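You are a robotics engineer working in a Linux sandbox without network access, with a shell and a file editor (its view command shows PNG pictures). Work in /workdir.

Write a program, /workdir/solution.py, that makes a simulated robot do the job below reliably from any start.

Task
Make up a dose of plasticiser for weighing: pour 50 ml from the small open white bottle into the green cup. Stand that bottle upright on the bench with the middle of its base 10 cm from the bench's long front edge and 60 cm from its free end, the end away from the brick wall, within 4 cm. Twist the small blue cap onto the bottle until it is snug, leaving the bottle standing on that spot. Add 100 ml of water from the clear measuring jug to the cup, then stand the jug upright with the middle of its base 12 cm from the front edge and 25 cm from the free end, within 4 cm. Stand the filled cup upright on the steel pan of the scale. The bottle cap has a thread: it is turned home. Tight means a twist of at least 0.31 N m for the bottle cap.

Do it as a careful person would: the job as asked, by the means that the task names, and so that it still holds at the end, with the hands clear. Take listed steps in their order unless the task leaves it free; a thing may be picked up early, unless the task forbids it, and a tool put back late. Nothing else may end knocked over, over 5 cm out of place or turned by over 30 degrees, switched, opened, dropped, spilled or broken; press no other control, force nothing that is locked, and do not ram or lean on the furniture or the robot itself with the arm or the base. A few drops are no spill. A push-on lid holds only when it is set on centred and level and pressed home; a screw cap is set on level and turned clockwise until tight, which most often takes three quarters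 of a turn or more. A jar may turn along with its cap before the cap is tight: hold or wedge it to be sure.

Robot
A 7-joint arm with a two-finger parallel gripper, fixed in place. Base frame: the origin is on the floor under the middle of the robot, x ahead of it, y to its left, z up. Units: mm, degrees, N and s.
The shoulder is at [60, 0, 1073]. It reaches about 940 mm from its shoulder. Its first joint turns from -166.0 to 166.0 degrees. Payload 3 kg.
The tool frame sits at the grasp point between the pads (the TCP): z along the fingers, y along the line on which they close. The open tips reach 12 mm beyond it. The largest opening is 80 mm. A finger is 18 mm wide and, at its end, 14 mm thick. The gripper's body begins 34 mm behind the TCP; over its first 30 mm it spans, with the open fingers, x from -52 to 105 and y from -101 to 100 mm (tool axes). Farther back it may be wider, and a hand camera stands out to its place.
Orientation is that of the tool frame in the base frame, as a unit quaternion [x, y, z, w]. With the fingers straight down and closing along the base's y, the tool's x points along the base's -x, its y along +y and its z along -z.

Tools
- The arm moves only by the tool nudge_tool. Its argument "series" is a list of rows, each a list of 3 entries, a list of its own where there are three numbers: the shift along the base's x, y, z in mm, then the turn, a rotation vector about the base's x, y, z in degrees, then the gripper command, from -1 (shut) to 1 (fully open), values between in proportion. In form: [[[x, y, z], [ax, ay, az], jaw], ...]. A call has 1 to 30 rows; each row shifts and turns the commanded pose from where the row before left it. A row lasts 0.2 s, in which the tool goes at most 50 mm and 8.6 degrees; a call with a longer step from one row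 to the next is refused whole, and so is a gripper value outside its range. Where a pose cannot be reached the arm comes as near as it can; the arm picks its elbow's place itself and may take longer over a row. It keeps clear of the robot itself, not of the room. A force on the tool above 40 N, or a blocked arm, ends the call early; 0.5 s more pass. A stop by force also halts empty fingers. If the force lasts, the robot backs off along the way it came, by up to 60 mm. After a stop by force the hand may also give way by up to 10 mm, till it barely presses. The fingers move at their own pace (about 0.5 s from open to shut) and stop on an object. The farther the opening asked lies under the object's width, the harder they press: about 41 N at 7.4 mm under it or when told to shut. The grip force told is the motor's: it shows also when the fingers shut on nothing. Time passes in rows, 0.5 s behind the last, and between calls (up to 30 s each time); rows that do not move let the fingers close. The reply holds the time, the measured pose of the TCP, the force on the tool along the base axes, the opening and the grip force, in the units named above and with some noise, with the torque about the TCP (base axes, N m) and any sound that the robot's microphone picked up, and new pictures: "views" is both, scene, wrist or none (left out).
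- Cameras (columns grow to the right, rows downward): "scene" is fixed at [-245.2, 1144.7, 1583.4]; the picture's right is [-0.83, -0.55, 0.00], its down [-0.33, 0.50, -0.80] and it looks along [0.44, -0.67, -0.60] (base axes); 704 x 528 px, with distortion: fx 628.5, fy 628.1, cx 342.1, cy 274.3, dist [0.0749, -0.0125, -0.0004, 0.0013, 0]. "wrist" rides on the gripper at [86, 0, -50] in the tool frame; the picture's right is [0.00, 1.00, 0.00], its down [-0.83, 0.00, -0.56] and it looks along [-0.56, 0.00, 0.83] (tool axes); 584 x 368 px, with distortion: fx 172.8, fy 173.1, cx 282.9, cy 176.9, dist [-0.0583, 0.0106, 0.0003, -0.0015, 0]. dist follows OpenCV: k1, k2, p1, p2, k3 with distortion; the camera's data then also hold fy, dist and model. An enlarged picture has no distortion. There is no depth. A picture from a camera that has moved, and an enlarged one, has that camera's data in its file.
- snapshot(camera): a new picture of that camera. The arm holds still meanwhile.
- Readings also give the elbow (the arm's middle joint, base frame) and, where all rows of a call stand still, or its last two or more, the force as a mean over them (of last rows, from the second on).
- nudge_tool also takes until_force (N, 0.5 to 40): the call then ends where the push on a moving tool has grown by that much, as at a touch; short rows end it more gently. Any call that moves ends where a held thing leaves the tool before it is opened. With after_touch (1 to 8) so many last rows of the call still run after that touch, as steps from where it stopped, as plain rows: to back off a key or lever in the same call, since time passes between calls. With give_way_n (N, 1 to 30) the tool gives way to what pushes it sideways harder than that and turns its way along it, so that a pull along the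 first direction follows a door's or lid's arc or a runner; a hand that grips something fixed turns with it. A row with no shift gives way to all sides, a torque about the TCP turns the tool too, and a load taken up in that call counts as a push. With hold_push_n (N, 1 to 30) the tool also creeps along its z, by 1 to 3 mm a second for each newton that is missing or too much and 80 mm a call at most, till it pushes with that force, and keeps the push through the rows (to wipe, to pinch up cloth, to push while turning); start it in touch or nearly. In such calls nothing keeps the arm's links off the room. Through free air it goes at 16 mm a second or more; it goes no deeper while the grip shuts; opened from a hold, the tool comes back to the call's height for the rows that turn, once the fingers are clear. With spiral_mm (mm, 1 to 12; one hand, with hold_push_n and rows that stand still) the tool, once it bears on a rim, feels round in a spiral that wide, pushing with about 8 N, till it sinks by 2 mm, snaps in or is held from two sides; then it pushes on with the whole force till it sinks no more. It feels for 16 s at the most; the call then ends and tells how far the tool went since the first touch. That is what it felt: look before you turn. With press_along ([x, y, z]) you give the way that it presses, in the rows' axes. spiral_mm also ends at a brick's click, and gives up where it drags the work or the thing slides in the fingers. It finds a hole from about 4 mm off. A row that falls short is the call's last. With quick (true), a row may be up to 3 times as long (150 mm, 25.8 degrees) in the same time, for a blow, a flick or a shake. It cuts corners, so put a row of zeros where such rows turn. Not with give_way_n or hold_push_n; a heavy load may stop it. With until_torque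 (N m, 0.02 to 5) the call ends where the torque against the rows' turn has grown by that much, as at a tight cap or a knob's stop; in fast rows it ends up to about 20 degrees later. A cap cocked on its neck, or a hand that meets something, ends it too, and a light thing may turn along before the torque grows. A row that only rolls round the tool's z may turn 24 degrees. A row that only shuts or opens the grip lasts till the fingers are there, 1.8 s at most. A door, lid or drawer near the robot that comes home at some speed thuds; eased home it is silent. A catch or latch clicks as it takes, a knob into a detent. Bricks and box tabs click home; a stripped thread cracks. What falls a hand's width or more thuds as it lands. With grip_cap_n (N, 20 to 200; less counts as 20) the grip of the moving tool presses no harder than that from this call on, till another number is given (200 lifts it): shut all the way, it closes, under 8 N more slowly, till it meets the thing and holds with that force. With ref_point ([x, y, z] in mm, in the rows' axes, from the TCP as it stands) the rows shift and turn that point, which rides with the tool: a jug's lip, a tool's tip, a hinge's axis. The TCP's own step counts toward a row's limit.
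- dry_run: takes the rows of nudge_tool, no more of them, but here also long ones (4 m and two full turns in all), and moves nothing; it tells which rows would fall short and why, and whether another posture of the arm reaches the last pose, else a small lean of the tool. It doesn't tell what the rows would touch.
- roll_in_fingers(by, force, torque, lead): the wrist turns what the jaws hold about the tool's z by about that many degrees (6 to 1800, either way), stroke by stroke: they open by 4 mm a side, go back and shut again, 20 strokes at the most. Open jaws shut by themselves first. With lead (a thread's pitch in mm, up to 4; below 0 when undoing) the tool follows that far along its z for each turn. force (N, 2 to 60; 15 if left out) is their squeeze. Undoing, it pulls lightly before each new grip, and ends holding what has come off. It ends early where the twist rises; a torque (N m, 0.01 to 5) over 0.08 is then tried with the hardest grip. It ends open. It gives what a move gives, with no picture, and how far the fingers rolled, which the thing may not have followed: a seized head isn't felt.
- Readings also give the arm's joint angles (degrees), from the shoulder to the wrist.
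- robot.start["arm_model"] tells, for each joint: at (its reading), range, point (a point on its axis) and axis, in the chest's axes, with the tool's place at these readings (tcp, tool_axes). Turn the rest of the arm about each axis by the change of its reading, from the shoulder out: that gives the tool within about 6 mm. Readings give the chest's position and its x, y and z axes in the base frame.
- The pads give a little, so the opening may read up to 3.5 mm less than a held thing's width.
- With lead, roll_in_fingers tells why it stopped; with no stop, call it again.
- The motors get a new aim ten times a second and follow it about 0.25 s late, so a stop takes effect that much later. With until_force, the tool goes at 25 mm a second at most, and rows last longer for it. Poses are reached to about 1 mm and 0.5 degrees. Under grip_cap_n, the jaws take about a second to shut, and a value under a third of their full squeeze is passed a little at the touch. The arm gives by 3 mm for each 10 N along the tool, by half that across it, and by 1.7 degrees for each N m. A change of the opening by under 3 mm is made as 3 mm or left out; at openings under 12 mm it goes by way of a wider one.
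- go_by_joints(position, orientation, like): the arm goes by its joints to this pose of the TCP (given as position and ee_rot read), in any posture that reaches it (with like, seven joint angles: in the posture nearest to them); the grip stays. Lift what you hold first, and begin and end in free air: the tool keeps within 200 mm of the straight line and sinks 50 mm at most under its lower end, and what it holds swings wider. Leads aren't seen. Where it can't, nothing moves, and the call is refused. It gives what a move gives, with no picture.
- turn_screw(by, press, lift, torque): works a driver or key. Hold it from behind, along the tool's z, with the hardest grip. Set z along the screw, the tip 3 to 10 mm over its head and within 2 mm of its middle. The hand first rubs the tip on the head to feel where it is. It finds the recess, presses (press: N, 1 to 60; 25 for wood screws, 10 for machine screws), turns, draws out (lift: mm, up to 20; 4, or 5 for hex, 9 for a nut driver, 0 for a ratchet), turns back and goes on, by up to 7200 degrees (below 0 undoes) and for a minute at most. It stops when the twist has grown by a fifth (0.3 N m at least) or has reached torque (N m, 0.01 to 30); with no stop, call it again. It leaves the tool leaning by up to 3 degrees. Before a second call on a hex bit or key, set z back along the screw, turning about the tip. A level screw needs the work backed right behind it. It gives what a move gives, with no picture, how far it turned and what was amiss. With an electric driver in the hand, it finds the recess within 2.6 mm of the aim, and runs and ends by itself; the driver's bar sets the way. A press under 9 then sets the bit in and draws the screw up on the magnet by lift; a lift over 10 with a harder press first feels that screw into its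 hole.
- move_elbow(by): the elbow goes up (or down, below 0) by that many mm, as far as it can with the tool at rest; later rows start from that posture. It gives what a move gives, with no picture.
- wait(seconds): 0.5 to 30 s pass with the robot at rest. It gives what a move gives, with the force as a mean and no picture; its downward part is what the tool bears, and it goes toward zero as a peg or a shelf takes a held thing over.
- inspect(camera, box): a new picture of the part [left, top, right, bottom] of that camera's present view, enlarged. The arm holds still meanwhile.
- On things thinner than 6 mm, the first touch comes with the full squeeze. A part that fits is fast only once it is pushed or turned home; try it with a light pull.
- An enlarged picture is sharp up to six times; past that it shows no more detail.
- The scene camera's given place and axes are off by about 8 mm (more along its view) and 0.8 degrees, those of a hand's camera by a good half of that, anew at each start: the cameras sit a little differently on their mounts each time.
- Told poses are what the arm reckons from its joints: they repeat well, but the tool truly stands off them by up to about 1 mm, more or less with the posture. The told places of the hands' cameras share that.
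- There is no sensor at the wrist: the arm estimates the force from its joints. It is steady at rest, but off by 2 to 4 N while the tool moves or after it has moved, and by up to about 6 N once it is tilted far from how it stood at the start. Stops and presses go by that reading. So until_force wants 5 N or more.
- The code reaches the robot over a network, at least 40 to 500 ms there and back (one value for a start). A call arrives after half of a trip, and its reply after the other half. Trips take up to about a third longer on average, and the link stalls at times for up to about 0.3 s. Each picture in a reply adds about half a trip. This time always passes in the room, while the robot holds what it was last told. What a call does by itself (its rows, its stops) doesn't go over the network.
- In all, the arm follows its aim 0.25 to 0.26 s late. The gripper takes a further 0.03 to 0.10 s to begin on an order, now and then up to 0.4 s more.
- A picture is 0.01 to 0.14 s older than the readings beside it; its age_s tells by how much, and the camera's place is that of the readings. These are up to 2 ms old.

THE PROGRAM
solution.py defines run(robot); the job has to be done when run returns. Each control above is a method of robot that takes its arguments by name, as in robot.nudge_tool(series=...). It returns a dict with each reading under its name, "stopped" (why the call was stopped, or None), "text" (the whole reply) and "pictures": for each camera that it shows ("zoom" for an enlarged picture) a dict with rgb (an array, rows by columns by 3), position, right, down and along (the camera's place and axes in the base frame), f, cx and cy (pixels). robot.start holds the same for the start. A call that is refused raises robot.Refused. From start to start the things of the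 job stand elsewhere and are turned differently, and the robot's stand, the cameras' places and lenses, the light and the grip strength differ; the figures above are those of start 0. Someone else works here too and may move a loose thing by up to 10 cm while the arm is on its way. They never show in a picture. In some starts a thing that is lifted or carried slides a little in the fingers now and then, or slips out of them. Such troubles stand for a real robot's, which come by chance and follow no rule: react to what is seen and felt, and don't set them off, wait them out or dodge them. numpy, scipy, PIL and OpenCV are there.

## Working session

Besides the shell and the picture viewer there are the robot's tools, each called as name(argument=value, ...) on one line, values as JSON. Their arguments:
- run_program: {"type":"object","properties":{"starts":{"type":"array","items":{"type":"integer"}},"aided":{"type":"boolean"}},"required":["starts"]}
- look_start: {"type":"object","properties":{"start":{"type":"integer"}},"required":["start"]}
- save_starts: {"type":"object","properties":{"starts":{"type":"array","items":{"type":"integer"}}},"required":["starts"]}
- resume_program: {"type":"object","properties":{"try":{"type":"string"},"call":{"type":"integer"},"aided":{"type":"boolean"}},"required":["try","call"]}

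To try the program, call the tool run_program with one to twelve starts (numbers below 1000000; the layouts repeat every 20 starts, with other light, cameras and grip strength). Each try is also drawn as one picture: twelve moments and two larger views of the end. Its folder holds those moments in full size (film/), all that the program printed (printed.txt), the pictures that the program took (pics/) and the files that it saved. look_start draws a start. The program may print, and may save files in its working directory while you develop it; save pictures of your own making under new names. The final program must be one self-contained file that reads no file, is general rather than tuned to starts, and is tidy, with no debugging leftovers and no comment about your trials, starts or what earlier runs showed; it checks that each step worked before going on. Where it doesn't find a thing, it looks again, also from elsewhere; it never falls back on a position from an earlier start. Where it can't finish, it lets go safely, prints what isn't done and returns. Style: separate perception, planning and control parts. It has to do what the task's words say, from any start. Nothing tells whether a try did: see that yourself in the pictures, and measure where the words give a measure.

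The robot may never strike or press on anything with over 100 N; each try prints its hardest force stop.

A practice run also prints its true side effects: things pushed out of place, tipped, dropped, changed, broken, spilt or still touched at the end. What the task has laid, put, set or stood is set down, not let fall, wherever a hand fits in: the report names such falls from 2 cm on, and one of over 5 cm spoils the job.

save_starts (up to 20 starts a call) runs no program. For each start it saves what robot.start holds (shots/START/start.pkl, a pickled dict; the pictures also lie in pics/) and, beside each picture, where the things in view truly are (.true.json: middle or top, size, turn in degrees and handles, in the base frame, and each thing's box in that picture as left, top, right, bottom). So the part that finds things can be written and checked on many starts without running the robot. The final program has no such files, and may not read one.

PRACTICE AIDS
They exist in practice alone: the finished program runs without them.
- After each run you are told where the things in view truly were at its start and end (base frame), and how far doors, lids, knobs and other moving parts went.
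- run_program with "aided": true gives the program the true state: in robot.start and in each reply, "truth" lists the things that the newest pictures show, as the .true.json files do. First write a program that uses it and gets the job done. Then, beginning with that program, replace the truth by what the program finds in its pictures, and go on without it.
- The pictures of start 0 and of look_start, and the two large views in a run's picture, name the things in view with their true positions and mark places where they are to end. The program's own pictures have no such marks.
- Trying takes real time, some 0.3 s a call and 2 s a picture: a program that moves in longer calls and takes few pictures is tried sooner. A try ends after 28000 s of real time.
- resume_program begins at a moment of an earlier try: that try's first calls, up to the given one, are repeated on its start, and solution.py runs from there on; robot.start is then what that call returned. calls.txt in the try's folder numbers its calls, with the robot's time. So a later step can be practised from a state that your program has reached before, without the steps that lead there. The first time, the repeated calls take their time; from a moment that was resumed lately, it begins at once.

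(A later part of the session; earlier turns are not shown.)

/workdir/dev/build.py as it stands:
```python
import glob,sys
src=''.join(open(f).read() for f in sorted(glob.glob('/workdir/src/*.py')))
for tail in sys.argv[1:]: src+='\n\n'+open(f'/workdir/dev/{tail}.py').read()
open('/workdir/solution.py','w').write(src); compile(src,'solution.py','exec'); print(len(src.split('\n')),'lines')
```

```bash
cd /workdir; cat src/24_bench.py src/30_plan.py; python3 dev/build.py; python3 -m pyflakes solution.py 2>&1 | head; python3 - <<'EOF'
import ast,re,collections
s=open('/workdir/solution.py').read(); t=ast.parse(s)
names=collections.Counter(re.findall(r'[A-Za-z_][A-Za-z_0-9]*',s))
for n in ast.walk(t):
    if isinstance(n,(ast.FunctionDef,ast.ClassDef)) and names[n.name]<2: print('unused',n.name)
    if isinstance(n,ast.Assign):
        for x in ast.walk(n.targets[0]):
            if isinstance(x,ast.Name) and names[x.id]<2: print('unused',x.id)
            if isinstance(x,ast.Attribute) and names[x.attr]<2: print('unused attr',x.attr)
print(max(len(l) for l in s.split('\n')), sum(len(l)>125 for l in s.split('\n')))
EOF
```

```text
# ---- finding the bench and the pan

def line_edge(channel, start, end, outward, full, signed=True):
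    points = np.linspace(start, end, int(np.linalg.norm(np.subtract(end, start)) / 10.0) + 1)
    return Edge(channel, points, np.tile(outward, (len(points), 1)), full, signed=signed)


def front_edge(first, last):
    return line_edge("tan", [first, 0.0, 0.0], [last, 0.0, 0.0], [0.0, -1.0, 0.0], 0.15)


def find_front(view, cup):
    """The bench's front edge, between the robot and the cup: (bench with its corner abreast of the cup, support)."""
    edges = [front_edge(-300.0, 500.0)]

    def frames(tried):
        keys = np.zeros((len(tried), 5))
        keys[:, :3], keys[:, 3] = cup - tried[:, :1] * heading(tried[:, 1] + 90.0), tried[:, 1]
        return stance(keys)

    across = bearing(cup - ARM_FOOT) - 90.0
    tried = np.array(list(itertools.product(np.arange(30.0, 360.0, 6.0), across + np.arange(-84.0, 85.0, 2.0))))
    best = tried[np.argmax(support(view, edges, frames(tried), 12.0))]
    best, rating = best_of(lambda each: support(view, edges, frames(each), 5.0), best, [3.0, 0.7], 5)
    return Bench(frames(best[None])[0, :3, 3], wrap(best[1])), rating


def front_support(view, bench, first, last):
    """How well the front edge shows along this stretch, if a little off its line."""
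    frames = np.array([bench.frame @ pose([0.0, v, 0.0]) for v in np.arange(-12.0, 13.0, 4.0)])
    return support(view, [front_edge(first, last)], frames, 7.0).max()


def end_edge():
    return line_edge("tan", [0.0, 12.0, 0.0], [0.0, 330.0, 0.0], [-1.0, 0.0, 0.0], 0.08)


def find_corner(view, bench, first, last):
    """The bench with its corner moved along the front edge to the free end, and the support for that."""
    frames = np.array([bench.frame @ pose([u, 0.0, 0.0]) for u in np.arange(first, last, 2.0)])
    ratings = (support(view, [end_edge()], frames, 7.0) + 0.3 * support(view, [front_edge(10.0, 150.0)], frames, 7.0)
               - 0.3 * np.maximum(support(view, [front_edge(-150.0, -10.0)], frames, 7.0), 0.0))
    ratings = np.convolve(ratings, np.ones(5) / 5.0, "same")
    return Bench(frames[np.argmax(ratings), :3, 3], bench.yaw), float(ratings.max())


def find_pan(views, bench):
    """The middle of the scale's pan and the support for it."""
    wide, deep = PAN_SIZE[0] / 2, PAN_SIZE[1] / 2
    ahead, below = SCALE_FRONT[0], SCALE_FRONT[1] - (PAN_Z - BENCH_Z)
    edges = [line_edge("light", [-wide, y, 0.0], [wide, y, 0.0], [0.0, 1.0, 0.0], 0.25, signed=False) for y in (-deep, deep)]
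    edges += [line_edge("tan", [x, -deep, 0.0], [x, deep / 2, 0.0], [-np.sign(x), 0.0, 0.0], 0.12) for x in (-wide, wide)]
    edges.append(line_edge("tan", [-wide, -ahead, below], [wide, -ahead, below], [0.0, 1.0, 0.0], 0.12))

    def rate(tried, width):
        keys = np.column_stack([carried(bench.frame, np.column_stack([tried[:, :2], np.full(len(tried), PAN_Z - BENCH_Z)])),
                                bench.yaw + tried[:, 2], np.zeros(len(tried))])
        return sum(support(view, edges, stance(keys), width, 0.85) for view in views) / len(views)

    tried = np.array(list(itertools.product(np.arange(150.0, 650.0, 6.0), np.arange(420.0, 720.0, 6.0), [0.0])))
    starts = tried[np.argsort(-rate(tried, 6.0))[:12]]
    best, rating = max((best_of(lambda each: rate(each, 3.5), start, [3.0, 3.0, 1.5], 2, 2) for start in starts),
                       key=lambda found: found[1])
    return bench.point(best[0], best[1], PAN_Z - BENCH_Z), rating


def refit_bench(views, end_view, bench):
    """The bench's corner and yaw that best fit its front edge in some pictures and its free end in another."""
    front = line_edge("tan", [10.0, 0.0, 0.0], [900.0, 0.0, 0.0], [0.0, -1.0, 0.0], 0.5)

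    def frames(tried):
        return np.array([bench.frame @ pose([u, v, 0.0], [0.0, 0.0, turn]) for u, v, turn in tried])

    def rate(tried):
        fronts = sum(support(view, [front], frames(tried), 3.0, 1.0) for view in views)
        return fronts + 0.3 * support(end_view, [end_edge()], frames(tried), 3.0)

    best, _ = best_of(rate, np.zeros(3), [3.0, 3.0, 0.3], 6, 3)
    return Bench(frames([best])[0, :3, 3], bench.yaw + best[2])


# ======================================================================================
# Planning
# ======================================================================================

LINKS = ((0, 333, 0), (0, 0, -90), (0, 316, 90), (82.5, 0, 90), (-82.5, 384, -90), (0, 0, 90), (88, 0, 90))
JOINT_SIGN = np.array([1, 1, 1, -1, 1, -1, 1.0])
JOINT_ZERO = np.radians([0, 0, 0, 0, 0, 180, 45])
JOINT_RANGE = np.radians([[-164, 164], [-99, 99], [-164, 164], [6, 174], [-164, 164], [-33, 179], [-209, 119]])
ARM_FOOT = np.array([60.0, 0.0, 740.0])
STAND_POLE = np.array([-160.0, 170.0])
WRIST_TO_TCP = pose([0, 0, 207], [0, 0, 135])
WRIST_CAMERA = pose([86, 0, -50], [0, -34.3, 0]) @ pose(turn=[0, 0, 90])

# Balls (x, y, z, radius) that cover the arm, by the frame that carries them; frame 7 is the tool.
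ARM_BALLS = {
    2: [[0, 0, -90, 65], [82, 45, 0, 62]],
    3: [[0, 0, 45, 62], [-82, 90, 0, 62]],
    4: [[0, 0, -220, 60], [0, 65, -140, 45], [0, 90, -70, 42], [0, 80, 0, 54], [0, 20, 0, 54]],
    5: [[0, 0, 0, 56], [88, 35, 0, 50], [88, -15, 0, 50]],
    6: [[0, 0, 75, 48], [45, 45, 82, 32]],
}
HAND_BALLS = np.array([[x, y, z, 22.0] for x in (-11, 11) for y in (-81, -40, 0, 40, 81) for z in (-55, -90)]
                      + [[86, 0, -55, 24], [52, 0, -78, 16], [-35, 0, -75, 20]], float)
FINGER_BALLS = np.array([[0, 7, 3, 10], [0, 10, -12, 11], [0, 15, -26, 13]], float)

GOOD_JOINT_MARGIN = 20.0
GOOD_CLEARANCE = 25.0
LEAST_SAFETY = 0.12


def chain(joints):
    """Frames of the seven links and the tool for a batch of postures: (n, 8, 4, 4)."""
    angles = np.atleast_2d(joints) * JOINT_SIGN + JOINT_ZERO
    frames = np.empty((len(angles), 8, 4, 4))
    frame = pose(ARM_FOOT)
    for index, (reach, rise, twist) in enumerate(LINKS):
        ct, st = np.cos(np.radians(twist)), np.sin(np.radians(twist))
        c, s = np.cos(angles[:, index]), np.sin(angles[:, index])
        link = np.zeros((len(angles), 4, 4))
        link[:, 0, 0], link[:, 0, 1], link[:, 0, 3] = c, -s, reach
        link[:, 1, 0], link[:, 1, 1], link[:, 1, 2], link[:, 1, 3] = s * ct, c * ct, -st, -st * rise
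        link[:, 2, 0], link[:, 2, 1], link[:, 2, 2], link[:, 2, 3] = s * st, c * st, ct, ct * rise
        link[:, 3, 3] = 1.0
        frame = frames[:, index] = frame @ link
    frames[:, 7] = frame @ WRIST_TO_TCP
    return frames


def step_toward(joints, targets, damping=1e-4):
    """One least-motion step of each posture toward its tool pose, and the miss before it."""
    frames = chain(joints)
    tool = frames[:, 7]
    axes = frames[:, :7, :3, 2] * JOINT_SIGN[:, None]
    levers = (tool[:, None, :3, 3] - frames[:, :7, :3, 3]) / 1000.0
    columns = np.concatenate([np.cross(axes, levers), axes], 2)
    miss = np.concatenate([(targets[..., :3, 3] - tool[:, :3, 3]) / 1000.0,
                           np.radians(turn_between(tool, targets))], 1)
    gram = np.swapaxes(columns, 1, 2) @ columns + damping * np.eye(6)
    step = (columns @ np.linalg.solve(gram, miss[..., None]))[..., 0]
    step *= np.minimum(1.0, 0.5 / (np.abs(step).max(1, keepdims=True) + 1e-9))
    return joints + step, np.linalg.norm(miss, axis=1)


def joint_margin(joints):
    return np.degrees(np.minimum(joints - JOINT_RANGE[:, 0], JOINT_RANGE[:, 1] - joints).min(-1))


def postures(targets):
    """Different elbow-up postures that reach these tool poses, none round the back: (index of the pose, joints)."""
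    seeds = np.radians([[swing, 10, -swing, 110, roll, 70, 0] for swing in (-45, 0, 45) for roll in (-100, 0, 100)])
    index = np.repeat(np.arange(len(targets)), len(seeds))
    joints = np.tile(seeds, (len(targets), 1))
    offset = targets[index, :3, 3] - 207.0 * targets[index, :3, 2] - ARM_FOOT
    joints[:, 0] += np.arctan2(offset[:, 1], offset[:, 0])
    across = np.swapaxes(chain(joints)[:, 7, :3, :3], 1, 2) @ targets[index, :3, :3]
    joints[:, 6] += np.arctan2(across[:, 1, 0] - across[:, 0, 1], across[:, 0, 0] + across[:, 1, 1])
    for _ in range(25):
        joints, miss = step_toward(joints, targets[index], 1e-3)
    middle = JOINT_RANGE[1:].mean(1)
    joints[:, 1:] = middle + np.radians(wrap(np.degrees(joints[:, 1:] - middle)))
    kept = []
    for i in np.flatnonzero((miss < 2e-3) & (joint_margin(joints) > 3.0) & (np.abs(joints[:, 2]) < 1.5)):
        if all(index[i] != index[k] or np.abs(joints[i] - joints[k]).max() > 0.4 for k in kept[-len(seeds):]):
            kept.append(i)
    return index[kept], joints[kept]


def body_balls(name):
    """Balls that cover a thing, in its own frame."""
    outline = OUTLINE[name]
    balls = []
    for height in np.linspace(12.0, max(HEIGHT[name] - 12.0, 12.0), max(1, int(HEIGHT[name] / 35))):
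        radius = np.interp(height, outline[:, 1], outline[:, 0])
        balls += [[x, y, height, 14.0] for x, y, _ in circle(radius - 12.0, 8)]
    if name == "jug":
        balls += [[-96.0, 0, height, 12.0] for height in (37, 70, 100, 128)] + [[JUG_SPOUT - 10, 0, 137, 11.0]]
    return np.array(balls)


class Planner:
    """Rates tool paths by how the arm would follow them, and finds safe ways through free air."""

    def __init__(self, scene):
        self.scene = scene

    def without(self, name):
        """A planner for when this thing has left its place."""
        scene = copy.copy(self.scene)
        scene.foot = {other: foot for other, foot in scene.foot.items() if other != name}
        return Planner(scene)

    def distance(self, points, ignore=()):
        """Distance of points from the furniture, the clutter and the job's things."""
        scene = self.scene
        result = np.hypot(*(points[..., :2] - STAND_POLE).T).T - 50.0
        if scene.bench is None:
            return np.minimum(result, points[..., 2] - BENCH_Z - 200.0)
        local = scene.bench.local(points)
        far = 1e4
        if scene.pan is None:
            boxes = [(-far, far, 250.0, far, 110.0), (-far, far, 450.0, far, 300.0), (-far, far, 640.0, far, 425.0)]
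        else:
            u, v, _ = scene.bench.local(scene.pan)
            boxes = [(-far, far, v - 300, far, 60.0),            # the row of bricks and tools
                     (u - 130, u + 45, v - 297, far, 86.0),      # the brush in that row
                     (u - 165, u + 165, v - 205, far, 106.0),    # the scale
                     (u + 175, far, v - 90, far, 300.0),         # the pump and the control box
                     (-far, u - 180, v + 60, far, 275.0),        # the spray bottle
                     (-far, far, v + 115, far, 425.0)]           # the scale's display
        boxes.append((-far, -300.0, -far, far, far))             # the rack beyond the free end
        if "bench" not in ignore:
            boxes.append((0.0, far, 0.0, far, 0.0 if scene.surveyed else HEIGHT["bottle"]))
        for u0, u1, v0, v1, top in boxes:
            du = np.maximum(np.maximum(u0 - local[..., 0], local[..., 0] - u1), 0.0)
            dv = np.maximum(np.maximum(v0 - local[..., 1], local[..., 1] - v1), 0.0)
            dz = np.maximum(local[..., 2] - top, 0.0)
            result = np.minimum(result, np.sqrt(du * du + dv * dv + dz * dz))
        for name, foot in scene.foot.items():
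            if name in ignore:
                continue
            posts = [(foot, OUTLINE[name], HEIGHT[name] + (6.0 if name == "bottle" else 0.0))]
            if name == "jug":
                spout = heading(scene.yaw[name])
                posts += [(foot - 92.0 * spout, np.array([[13.0, 0.0]]), JUG_HANDLE_Z[1]),
                          (foot + 50.0 * spout, np.array([[0.0, 110.0], [21.0, 145.0]]), HEIGHT[name])]
            for centre, outline, top in posts:
                offset = points - centre
                side = np.hypot(offset[..., 0], offset[..., 1]) - np.interp(offset[..., 2], outline[:, 1], outline[:, 0])
                result = np.minimum(result, np.hypot(np.maximum(side, 0.0), np.maximum(offset[..., 2] - top, 0.0)))
        return result

    def clearance(self, joints, opening, load=None, touching=()):
        """Least room round the arm, hand and load; fingers and load may touch what is named."""
        frames = chain(joints)

        def from_own_body(centres):
            offset = centres - ARM_FOOT
            return np.hypot(np.hypot(offset[..., 0], offset[..., 1]), np.maximum(offset[..., 2] - 350.0, 0.0)) - 115.0

        taken = tuple(name for name in touching if name != "bench" and load is None)
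        fingers = FINGER_BALLS + [0.0, opening / 2, 0.0, 0.0]
        groups = [(frame, balls, ()) for frame, balls in ARM_BALLS.items()]
        groups += [(7, HAND_BALLS, taken), (7, np.vstack([fingers, fingers * [1, -1, 1, 1]]), touching)]
        if load is not None:
            groups.append((7, load, touching))
        room = np.full(len(frames), np.inf)
        for frame, balls, ignore in groups:
            balls = np.asarray(balls, float)
            centres = placed(balls[:, :3], frames[:, frame])
            distance = self.distance(centres, ignore)
            if frame >= 5:
                distance = np.minimum(distance, from_own_body(centres))
            room = np.minimum(room, (distance - balls[:, 3]).min(1))
        return room

    def follow(self, joints, paths, opening, load=None, touching=()):
        """Let each posture follow its path (n, steps, 4, 4). Gives safety (1 is ample), end joints, travel."""
        joints = np.array(np.atleast_2d(joints))
        safety, travel = np.ones(len(joints)), np.zeros(len(joints))
        for step in range(paths.shape[1]):
            live = np.flatnonzero(safety > -1.0)
            if not len(live):
                break
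            now = joints[live]
            for _ in range(3):
                now, miss = step_toward(now, paths[live, step])
            stride = np.degrees(np.abs(now - joints[live]).max(1))
            safety[live] = np.min([safety[live], joint_margin(now) / GOOD_JOINT_MARGIN,
                                   (np.degrees(now[:, 3]) - 30.0) / GOOD_JOINT_MARGIN,
                                   self.clearance(now, opening, load, touching) / GOOD_CLEARANCE,
                                   (40.0 - stride) / 20.0, np.where(miss < 4e-3, 1.0, -2.0)], axis=0)
            joints[live] = now
            travel[live] += stride
        return safety, joints, travel

    def sweep(self, start, ends, opening, load=None):
        """Safety of straight moves in joint space from one posture to each of several."""
        ends = np.atleast_2d(ends)
        shares = np.linspace(0.0, 1.0, 25)[1:, None, None]
        way = (start + shares * (ends - start)).reshape(-1, 7)
        room = self.clearance(way, opening, load).reshape(len(shares), -1).min(0)
        return np.minimum(1.0, room / min(GOOD_CLEARANCE, max(self.clearance(start, opening, load)[0], 5.0)))

    def way(self, start, end, opening):
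        """Postures to pass through from one posture to another, or None."""
        if self.sweep(start, end, opening)[0] > 0.95:
            return [end]
        vias = np.array([(1 - share) * start + share * end for share in (0.25, 0.5, 0.75)
                         for _ in range(6)])
        vias[:, 1] -= np.radians(np.tile([10, 20, 30, 10, 20, 0], 3))
        vias[:, 3] -= np.radians(np.tile([10, 20, 30, 30, 45, 20], 3))
        safety = np.minimum(self.sweep(start, vias, opening), self.sweep(end, vias, opening))
        safety[joint_margin(vias) < 3.0] = -1.0
        best = int(np.argmax(safety))
        return [vias[best], end] if safety[best] > 0.6 else None

    def best_way(self, start, ends, merits, opening):
        """Which of these postures to take, by their merit and the way there: (index, way) or None."""
        costs = np.degrees(np.abs(ends - start) * [1, 1, 1, 1, 1, 1, 0.3]).max(1) / 600.0
        for index in np.argsort(costs - merits)[:8]:
            way = self.way(start, ends[index], opening) if merits[index] > LEAST_SAFETY else None
            if way is not None:
                return index, way
        return None

    def way_to_view(self, start, camera, target, opening, unlike=()):
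        """A way to a posture with the hand's camera at one point and aimed at another, or None."""
        yaws = np.arange(0.0, 360.0, 20.0)
        index, ends = postures(np.array([view_pose(camera, target, yaw) for yaw in yaws]))
        if not len(index):
            return None
        merits = np.min([np.ones(len(ends)), joint_margin(ends) / GOOD_JOINT_MARGIN,
                         self.clearance(ends, opening) / GOOD_CLEARANCE], axis=0)
        for yaw in unlike:
            merits *= 1.0 - 0.3 * np.cos(np.radians(yaws[index] - yaw) / 2) ** 4
        choice = self.best_way(start, ends, merits, opening)
        return choice and choice[1]


def view_pose(camera, target, yaw):
    """The tool's pose that aims the hand's camera at a target, the picture's down being toward yaw."""
    return aimed_pose(camera, target - camera, heading(yaw)) @ pose(turn=[0, 0, -90]) @ np.linalg.inv(WRIST_CAMERA)


def key_path(keys, held, step=35.0, turn=9.0):
    """Tool paths (n, steps, 4, 4) that take a held thing through key stances (n, keys, 5)."""
    keys = np.asarray(keys, float)
    pieces = []
    for index in range(keys.shape[1] - 1):
        change = keys[:, index + 1] - keys[:, index]
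        count = max(np.linalg.norm(change[:, :3], axis=1).max() / step, np.abs(change[:, 3:]).max() / turn)
        shares = np.linspace(0.0, 1.0, int(np.ceil(count + 1e-6)) + 1)[1:, None]
        pieces.append(keys[:, index, None] + shares * change[:, None])
    return stance(np.concatenate(pieces, 1)) @ np.linalg.inv(held)


def load_balls(name, held):
    balls = body_balls(name)
    return np.column_stack([carried(held, balls[:, :3]), balls[:, 3]])
2347 lines
python3.13: No module named pyflakes
134 6
```

```bash
cd /workdir; python3 dev/build.py tail_log
```

```text
2395 lines
```

run_program(starts=[92,93,104,94,95,96,97,98])

```text
start 92: the program ran to its end; ended at 673 s after 316 calls; force stops 1, the hardest at 40 N; side effects: none; picture: runs/041_start92/film.png
truly, at the start (base frame, mm): plasticiser bottle middle [592.0, 403.0, 932.0], turned 137.0 degrees; mixing cup middle [330.0, 414.0, 893.0], turned 0.0 degrees; front of the bench top [750.0, 390.0, 850.0], turned 0.0 degrees; measuring jug middle [73.0, 431.0, 922.0], turned -116.0 degrees; bench scale pan top [190.0, 854.0, 955.0], turned 0.0 degrees; scrubbing brush middle [147.0, 594.0, 892.0], turned 2.0 degrees; bench scale tare button middle [250.0, 690.0, 914.0], slid to -0.0 (shut 0.0, open 2.0); masonry sponge middle [320.0, 594.0, 873.0]
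truly, at the end (base frame, mm): plasticiser bottle middle [453.0, 363.0, 932.0], turned -138.0 degrees; mixing cup middle [187.0, 830.0, 998.0], turned 89.0 degrees; front of the bench top [750.0, 390.0, 850.0], turned 0.0 degrees; measuring jug middle [85.0, 382.0, 922.0], turned 172.0 degrees; bench scale pan top [190.0, 854.0, 955.0], turned 0.0 degrees; scrubbing brush middle [147.0, 594.0, 892.0], turned 2.0 degrees; bench scale tare button middle [250.0, 690.0, 914.0], slid to -0.0 (shut 0.0, open 2.0); masonry sponge middle [320.0, 594.0, 873.0]; bottle cap middle [453.0, 363.0, 1010.0], turned -86.0 degrees; wire brush middle [-65.0, 709.0, 870.0], turned 93.0 degrees
truly, parts that move: bench scale tare button slides from 0 (shut) to 2 (open) mm: -0 at the start, -0 to -0 on the way, -0 at the end; power isolator turns from -90 (shut) to 0 (open) degrees: 0 at the start, 0 to 0 on the way, 0 at the end; mortar pump slides from 0 (shut) to 35 (open) mm: -0 at the start, -0 to -0 on the way, -0 at the end; belt direction switch turns from -40 (shut) to 40 (open) degrees: 40 at the start, 40 to 40 on the way, 40 at the end; stop button slides from 0 (shut) to 5 (open) mm: -0 at the start, -0 to -0 on the way, -0 at the end; start button slides from 0 (shut) to 5 (open) mm: -0 at the start, -0 to -0 on the way, -0 at the end; belt speed dial turns from -60 (shut) to 60 (open) degrees: 0 at the start, 0 to 0 on the way, 0 at the end; emergency stop slides from 0 (shut) to 8 (open) mm: 0 at the start, 0 to 0 on the way, 0 at the end
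Done: find the bench and the things.
Done: pour the plasticiser (48 ml).
Done: stand the bottle on its spot (1 mm off).
Done: cap the bottle (0.32 N m, 5 mm off).
Done: add the water (100 ml).
Done: stand the jug on its spot (4 mm off).
Done: stand the cup on the scale (21 mm from the pan's middle).
Done: check that all is in place (bottle 6 mm off, jug 4 mm off).

start 93: the program ran to its end; ended at 666 s after 346 calls; force stops 2, the hardest at 42 N; side effects: none; picture: runs/041_start93/film.png
truly, at the start (base frame, mm): plasticiser bottle middle [568.0, 455.0, 932.0], turned 44.0 degrees; mixing cup middle [280.0, 440.0, 893.0], turned 0.0 degrees; front of the bench top [700.0, 440.0, 850.0], turned 0.0 degrees; measuring jug middle [138.0, 468.0, 922.0], turned -84.0 degrees; bottle cap middle [650.0, 430.0, 858.0], turned 0.0 degrees
truly, at the end (base frame, mm): plasticiser bottle middle [407.0, 408.0, 932.0], turned 147.0 degrees; mixing cup middle [136.0, 833.0, 998.0], turned 88.0 degrees; front of the bench top [700.0, 440.0, 850.0], turned 0.0 degrees; measuring jug middle [61.0, 412.0, 922.0], turned -45.0 degrees; scrubbing brush middle [97.0, 620.0, 892.0], turned 2.0 degrees; bench scale tare button middle [200.0, 716.0, 914.0], slid to -0.0 (shut 0.0, open 2.0); masonry sponge middle [270.0, 620.0, 873.0]; bottle cap middle [407.0, 408.0, 1010.0], turned -80.0 degrees; wire brush middle [-115.0, 735.0, 870.0], turned 93.0 degrees
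truly, parts that move: bench scale tare button slides from 0 (shut) to 2 (open) mm: -0 at the start, -0 to -0 on the way, -0 at the end; spray bottle trigger turns from 0 (shut) to 20 (open) degrees: -0 at the start, -0 to -0 on the way, -0 at the end; mortar pump slides from 0 (shut) to 35 (open) mm: -0 at the start, -0 to -0 on the way, -0 at the end; belt direction switch turns from -40 (shut) to 40 (open) degrees: 40 at the start, 40 to 40 on the way, 40 at the end; stop button slides from 0 (shut) to 5 (open) mm: -0 at the start, -0 to -0 on the way, -0 at the end; power isolator turns from -90 (shut) to 0 (open) degrees: 0 at the start, 0 to 0 on the way, 0 at the end; start button slides from 0 (shut) to 5 (open) mm: -0 at the start, -0 to -0 on the way, -0 at the end; count reset button slides from 0 (shut) to 5 (open) mm: -0 at the start, -0 to -0 on the way, -0 at the end
Done: find the bench and the things.
Done: pour the plasticiser (49 ml).
Done: stand the bottle on its spot (4 mm off).
Done: cap the bottle (0.32 N m, 7 mm off).
Done: add the water (101 ml).
Done: stand the jug on its spot (3 mm off).
Done: stand the cup on the scale (42 mm from the pan's middle).
Done: check that all is in place (bottle 7 mm off, jug 3 mm off).

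start 104: the program ran to its end; ended at 583 s after 310 calls; force stops 0; side effects: none; picture: runs/041_start104/film.png
truly, at the start (base frame, mm): plasticiser bottle middle [365.0, -534.0, 932.0], turned -48.0 degrees; mixing cup middle [328.0, -280.0, 893.0], turned -90.0 degrees; front of the bench top [340.0, -700.0, 850.0], turned -90.0 degrees; measuring jug middle [334.0, -143.0, 922.0], turned 8.0 degrees; bench scale pan top [768.0, -140.0, 955.0], turned -90.0 degrees; scrubbing brush middle [508.0, -97.0, 892.0], turned -88.0 degrees; bench scale tare button middle [604.0, -200.0, 914.0], slid to -0.0 (shut 0.0, open 2.0); wire brush middle [623.0, 115.0, 870.0], turned 3.0 degrees; bench scale middle [748.0, -140.0, 1060.0], turned -90.0 degrees; spray bottle trigger middle [868.0, 147.0, 1075.0], turned to -0.0 degrees (shut 0.0, open 20.0); masonry sponge middle [508.0, -270.0, 873.0]
truly, at the end (base frame, mm): plasticiser bottle middle [310.0, -403.0, 932.0], turned 24.0 degrees; mixing cup middle [763.0, -141.0, 998.0], turned 31.0 degrees; front of the bench top [340.0, -700.0, 850.0], turned -90.0 degrees; measuring jug middle [344.0, -53.0, 922.0], turned 10.0 degrees; bench scale pan top [768.0, -140.0, 955.0], turned -90.0 degrees; scrubbing brush middle [508.0, -97.0, 892.0], turned -88.0 degrees; bottle cap middle [310.0, -403.0, 1010.0], turned -166.0 degrees; masonry sponge middle [508.0, -270.0, 873.0]; bench scale tare button middle [604.0, -200.0, 914.0], slid to -0.0 (shut 0.0, open 2.0); mortar dropping middle [508.0, -400.0, 861.0], turned 10.0 degrees
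truly, parts that move: bench scale tare button slides from 0 (shut) to 2 (open) mm: -0 at the start, -0 to -0 on the way, -0 at the end; spray bottle trigger turns from 0 (shut) to 20 (open) degrees: -0 at the start, -0 to -0 on the way, -0 at the end; mortar pump slides from 0 (shut) to 35 (open) mm: -0 at the start, -0 to -0 on the way, -0 at the end; power isolator turns from -90 (shut) to 0 (open) degrees: 0 at the start, 0 to 0 on the way, 0 at the end; belt direction switch turns from -40 (shut) to 40 (open) degrees: 40 at the start, 40 to 40 on the way, 40 at the end; start button slides from 0 (shut) to 5 (open) mm: -0 at the start, -0 to -0 on the way, -0 at the end; stop button slides from 0 (shut) to 5 (open) mm: -0 at the start, -0 to -0 on the way, -0 at the end; belt speed dial turns from -60 (shut) to 60 (open) degrees: 0 at the start, 0 to 0 on the way, 0 at the end
Done: find the bench and the things.
Done: pour the plasticiser (49 ml).
Done: stand the bottle on its spot (2 mm off).
Done: cap the bottle (0.33 N m, 3 mm off).
Done: add the water (99 ml).
Done: stand the jug on its spot (5 mm off).
Done: stand the cup on the scale (1 mm from the pan's middle).
Done: check that all is in place (bottle 4 mm off, jug 5 mm off).

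start 94: the program ran to its end; ended at 577 s after 313 calls; force stops 1, the hardest at 40 N; side effects: none; picture: runs/041_start94/film.png
truly, at the start (base frame, mm): plasticiser bottle middle [539.0, 436.0, 932.0], turned 73.0 degrees; mixing cup middle [272.0, 400.0, 893.0], turned 10.0 degrees; measuring jug middle [102.0, 450.0, 922.0], turned -107.0 degrees; bench scale pan top [140.0, 880.0, 955.0], turned 0.0 degrees; scrubbing brush middle [97.0, 620.0, 892.0], turned 2.0 degrees; masonry sponge middle [270.0, 620.0, 873.0]; bench scale tare button middle [200.0, 716.0, 914.0], slid to -0.0 (shut 0.0, open 2.0); mortar dropping middle [400.0, 620.0, 861.0], turned 100.0 degrees
truly, at the end (base frame, mm): plasticiser bottle middle [402.0, 408.0, 932.0], turned 154.0 degrees; mixing cup middle [137.0, 837.0, 998.0], turned 130.0 degrees; measuring jug middle [63.0, 419.0, 922.0], turned -48.0 degrees; bench scale pan top [140.0, 880.0, 955.0], turned 0.0 degrees; scrubbing brush middle [97.0, 620.0, 892.0], turned 2.0 degrees; bottle cap middle [402.0, 408.0, 1010.0], turned -80.0 degrees; masonry sponge middle [270.0, 620.0, 873.0]; bench scale tare button middle [200.0, 716.0, 914.0], slid to -0.0 (shut 0.0, open 2.0); mortar dropping middle [400.0, 620.0, 861.0], turned 100.0 degrees
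truly, parts that move: bench scale tare button slides from 0 (shut) to 2 (open) mm: -0 at the start, -0 to -0 on the way, -0 at the end; mortar pump slides from 0 (shut) to 35 (open) mm: -0 at the start, -0 to -0 on the way, -0 at the end; power isolator turns from -90 (shut) to 0 (open) degrees: 0 at the start, 0 to 0 on the way, 0 at the end; belt direction switch turns from -40 (shut) to 40 (open) degrees: 40 at the start, 40 to 40 on the way, 40 at the end; start button slides from 0 (shut) to 5 (open) mm: -0 at the start, -0 to -0 on the way, -0 at the end; stop button slides from 0 (shut) to 5 (open) mm: -0 at the start, -0 to -0 on the way, -0 at the end
Done: find the bench and the things.
Done: pour the plasticiser (48 ml).
Done: stand the bottle on its spot (1 mm off).
Done: cap the bottle (0.37 N m, 1 mm off).
Done: add the water (98 ml).
Done: stand the jug on its spot (5 mm off).
Done: stand the cup on the scale (38 mm from the pan's middle).
Done: check that all is in place (bottle 1 mm off, jug 4 mm off).

start 95: the program ran to its end; ended at 761 s after 370 calls; force stops 0; side effects: none; picture: runs/041_start95/film.png
truly, at the start (base frame, mm): plasticiser bottle middle [438.0, 156.0, 932.0], turned -45.0 degrees; mixing cup middle [208.0, 320.0, 893.0], turned -144.0 degrees; front of the bench top [559.0, 64.0, 850.0], turned -45.0 degrees; measuring jug middle [81.0, 462.0, 922.0], turned 105.0 degrees; bench scale pan top [459.0, 757.0, 955.0], turned -45.0 degrees; scrubbing brush middle [245.0, 603.0, 892.0], turned -43.0 degrees
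truly, at the end (base frame, mm): plasticiser bottle middle [316.0, 260.0, 932.0], turned 56.0 degrees; mixing cup middle [441.0, 741.0, 998.0], turned -24.0 degrees; front of the bench top [559.0, 64.0, 850.0], turned -45.0 degrees; measuring jug middle [76.0, 500.0, 922.0], turned -128.0 degrees; scrubbing brush middle [245.0, 603.0, 892.0], turned -43.0 degrees; bench scale tare button middle [386.0, 599.0, 914.0], slid to -0.0 (shut 0.0, open 2.0); bottle cap middle [316.0, 260.0, 1010.0], turned -121.0 degrees; masonry sponge middle [368.0, 481.0, 873.0]; wire brush middle [176.0, 834.0, 870.0], turned 48.0 degrees; bench scale middle [445.0, 743.0, 1060.0], turned -45.0 degrees
truly, parts that move: bench scale tare button slides from 0 (shut) to 2 (open) mm: -0 at the start, -0 to -0 on the way, -0 at the end; spray bottle trigger turns from 0 (shut) to 20 (open) degrees: -0 at the start, -0 to -0 on the way, -0 at the end; power isolator turns from -90 (shut) to 0 (open) degrees: 0 at the start, 0 to 0 on the way, 0 at the end; belt direction switch turns from -40 (shut) to 40 (open) degrees: 40 at the start, 40 to 40 on the way, 40 at the end; start button slides from 0 (shut) to 5 (open) mm: -0 at the start, -0 to -0 on the way, -0 at the end; mortar pump slides from 0 (shut) to 35 (open) mm: -0 at the start, -0 to -0 on the way, -0 at the end
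Done: find the bench and the things.
Done: pour the plasticiser (48 ml).
Done: stand the bottle on its spot (2 mm off).
Done: cap the bottle (0.35 N m, 10 mm off).
Mishap: the jug no longer sits as it was gripped.
Done: add the water (99 ml).
Done: stand the jug on its spot (5 mm off).
Done: stand the cup on the scale (21 mm from the pan's middle).
Done: check that all is in place (bottle 9 mm off, jug 5 mm off).

start 96: the program ran to its end; ended at 598 s after 309 calls; force stops 2, the hardest at 40 N; side effects: none; picture: runs/041_start96/film.png
truly, at the start (base frame, mm): plasticiser bottle middle [533.0, 381.0, 932.0], turned 127.0 degrees; mixing cup middle [280.0, 413.0, 893.0], turned 0.0 degrees; front of the bench top [700.0, 390.0, 850.0], turned 0.0 degrees; measuring jug middle [85.0, 436.0, 922.0], turned -80.0 degrees; bench scale pan top [140.0, 853.0, 955.0], turned 0.0 degrees
truly, at the end (base frame, mm): plasticiser bottle middle [392.0, 362.0, 932.0], turned -127.0 degrees; mixing cup middle [138.0, 828.0, 998.0], turned 150.0 degrees; front of the bench top [700.0, 390.0, 850.0], turned 0.0 degrees; measuring jug middle [64.0, 382.0, 922.0], turned 7.0 degrees; scrubbing brush middle [97.0, 593.0, 892.0], turned 2.0 degrees; bottle cap middle [392.0, 362.0, 1010.0], turned -68.0 degrees; bench scale tare button middle [200.0, 689.0, 914.0], slid to -0.0 (shut 0.0, open 2.0); masonry sponge middle [270.0, 593.0, 873.0]; wire brush middle [-115.0, 708.0, 870.0], turned 93.0 degrees
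truly, parts that move: bench scale tare button slides from 0 (shut) to 2 (open) mm: -0 at the start, -0 to -0 on the way, -0 at the end; power isolator turns from -90 (shut) to 0 (open) degrees: 0 at the start, 0 to 0 on the way, 0 at the end; mortar pump slides from 0 (shut) to 35 (open) mm: -0 at the start, -0 to -0 on the way, -0 at the end; belt direction switch turns from -40 (shut) to 40 (open) degrees: 40 at the start, 40 to 40 on the way, 40 at the end; start button slides from 0 (shut) to 5 (open) mm: -0 at the start, -0 to -0 on the way, -0 at the end; stop button slides from 0 (shut) to 5 (open) mm: -0 at the start, -0 to -0 on the way, -0 at the end; belt speed dial turns from -60 (shut) to 60 (open) degrees: 0 at the start, 0 to 0 on the way, 0 at the end; agitator switch turns from -40 (shut) to 40 (open) degrees: -40 at the start, -40 to -40 on the way, -40 at the end
Done: find the bench and the things.
Done: pour the plasticiser (49 ml).
Done: stand the bottle on its spot (3 mm off).
Done: cap the bottle (0.32 N m, 9 mm off).
Done: add the water (99 ml).
Done: stand the jug on its spot (3 mm off).
Done: stand the cup on the scale (21 mm from the pan's middle).
Done: check that all is in place (bottle 8 mm off, jug 5 mm off).

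start 97: the program ran to its end; ended at 773 s after 460 calls; force stops 2, the hardest at 40 N; side effects: none; picture: runs/041_start97/film.png
truly, at the start (base frame, mm): plasticiser bottle middle [535.0, 461.0, 932.0], turned 48.0 degrees; mixing cup middle [280.0, 440.0, 893.0], turned 0.0 degrees; front of the bench top [700.0, 440.0, 850.0], turned 0.0 degrees; measuring jug middle [137.0, 403.0, 922.0], turned -77.0 degrees; bench scale pan top [140.0, 880.0, 955.0], turned 0.0 degrees; scrubbing brush middle [97.0, 620.0, 892.0], turned 2.0 degrees
truly, at the end (base frame, mm): plasticiser bottle middle [403.0, 411.0, 932.0], turned -127.0 degrees; mixing cup middle [137.0, 838.0, 998.0], turned 29.0 degrees; front of the bench top [700.0, 440.0, 850.0], turned 0.0 degrees; measuring jug middle [61.0, 417.0, 922.0], turned -49.0 degrees; bench scale pan top [140.0, 880.0, 955.0], turned 0.0 degrees; scrubbing brush middle [97.0, 620.0, 892.0], turned 2.0 degrees; bottle cap middle [403.0, 411.0, 1010.0], turned 6.0 degrees; masonry sponge middle [270.0, 620.0, 873.0]; mortar dropping middle [400.0, 620.0, 861.0], turned 100.0 degrees
truly, parts that move: bench scale tare button slides from 0 (shut) to 2 (open) mm: -0 at the start, -0 to -0 on the way, -0 at the end; mortar pump slides from 0 (shut) to 35 (open) mm: -0 at the start, -0 to -0 on the way, -0 at the end; power isolator turns from -90 (shut) to 0 (open) degrees: 0 at the start, 0 to 0 on the way, 0 at the end; belt direction switch turns from -40 (shut) to 40 (open) degrees: 40 at the start, 40 to 40 on the way, 40 at the end; start button slides from 0 (shut) to 5 (open) mm: -0 at the start, -0 to -0 on the way, -0 at the end; stop button slides from 0 (shut) to 5 (open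) mm: -0 at the start, -0 to -0 on the way, -0 at the end; belt speed dial turns from -60 (shut) to 60 (open) degrees: 0 at the start, 0 to 0 on the way, 0 at the end
Done: find the bench and the things.
Done: pour the plasticiser (49 ml).
Done: stand the bottle on its spot (1 mm off).
Mishap: the cap's twist came to only 0.23 N m.
Done: cap the bottle (0.34 N m, 5 mm off).
Done: add the water (99 ml).
Done: stand the jug on its spot (3 mm off).
Done: stand the cup on the scale (40 mm from the pan's middle).
Done: check that all is in place (bottle 4 mm off, jug 3 mm off).

start 98: the program ran to its end; ended at 772 s after 390 calls; force stops 0; side effects: none; picture: runs/041_start98/film.png
truly, at the start (base frame, mm): plasticiser bottle middle [536.0, 403.0, 932.0], turned 175.0 degrees; mixing cup middle [280.0, 390.0, 893.0], turned 0.0 degrees; front of the bench top [700.0, 390.0, 850.0], turned 0.0 degrees; measuring jug middle [144.0, 353.0, 922.0], turned 87.0 degrees; bench scale pan top [140.0, 830.0, 955.0], turned 0.0 degrees; scrubbing brush middle [97.0, 570.0, 892.0], turned 2.0 degrees; masonry sponge middle [270.0, 570.0, 873.0]; bench scale tare button middle [200.0, 666.0, 914.0], slid to -0.0 (shut 0.0, open 2.0)
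truly, at the end (base frame, mm): plasticiser bottle middle [406.0, 357.0, 932.0], turned -89.0 degrees; mixing cup middle [141.0, 826.0, 998.0], turned 151.0 degrees; front of the bench top [700.0, 390.0, 850.0], turned 0.0 degrees; measuring jug middle [59.0, 391.0, 922.0], turned 51.0 degrees; bench scale pan top [140.0, 830.0, 955.0], turned 0.0 degrees; scrubbing brush middle [97.0, 570.0, 892.0], turned 2.0 degrees; bottle cap middle [406.0, 357.0, 1010.0], turned -81.0 degrees; bench scale tare button middle [200.0, 666.0, 914.0], slid to -0.0 (shut 0.0, open 2.0); masonry sponge middle [270.0, 570.0, 873.0]; mortar dropping middle [400.0, 570.0, 861.0], turned 100.0 degrees; wire brush middle [-115.0, 685.0, 870.0], turned 93.0 degrees
truly, parts that move: bench scale tare button slides from 0 (shut) to 2 (open) mm: -0 at the start, -0 to -0 on the way, -0 at the end; mortar pump slides from 0 (shut) to 35 (open) mm: -0 at the start, -0 to -0 on the way, -0 at the end; power isolator turns from -90 (shut) to 0 (open) degrees: 0 at the start, 0 to 0 on the way, 0 at the end; belt direction switch turns from -40 (shut) to 40 (open) degrees: 40 at the start, 40 to 40 on the way, 40 at the end; start button slides from 0 (shut) to 5 (open) mm: -0 at the start, -0 to -0 on the way, -0 at the end; stop button slides from 0 (shut) to 5 (open) mm: -0 at the start, -0 to -0 on the way, -0 at the end
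Done: find the bench and the things.
Mishap: the bottle no longer sits as it was gripped.
Done: pour the plasticiser (55 ml).
Done: stand the bottle on its spot (3 mm off).
Done: cap the bottle (0.35 N m, 5 mm off).
Done: add the water (98 ml).
Done: stand the jug on its spot (3 mm off).
Done: stand the cup on the scale (1 mm from the pan's middle).
Done: check that all is in place (bottle 5 mm off, jug 3 mm off).
```

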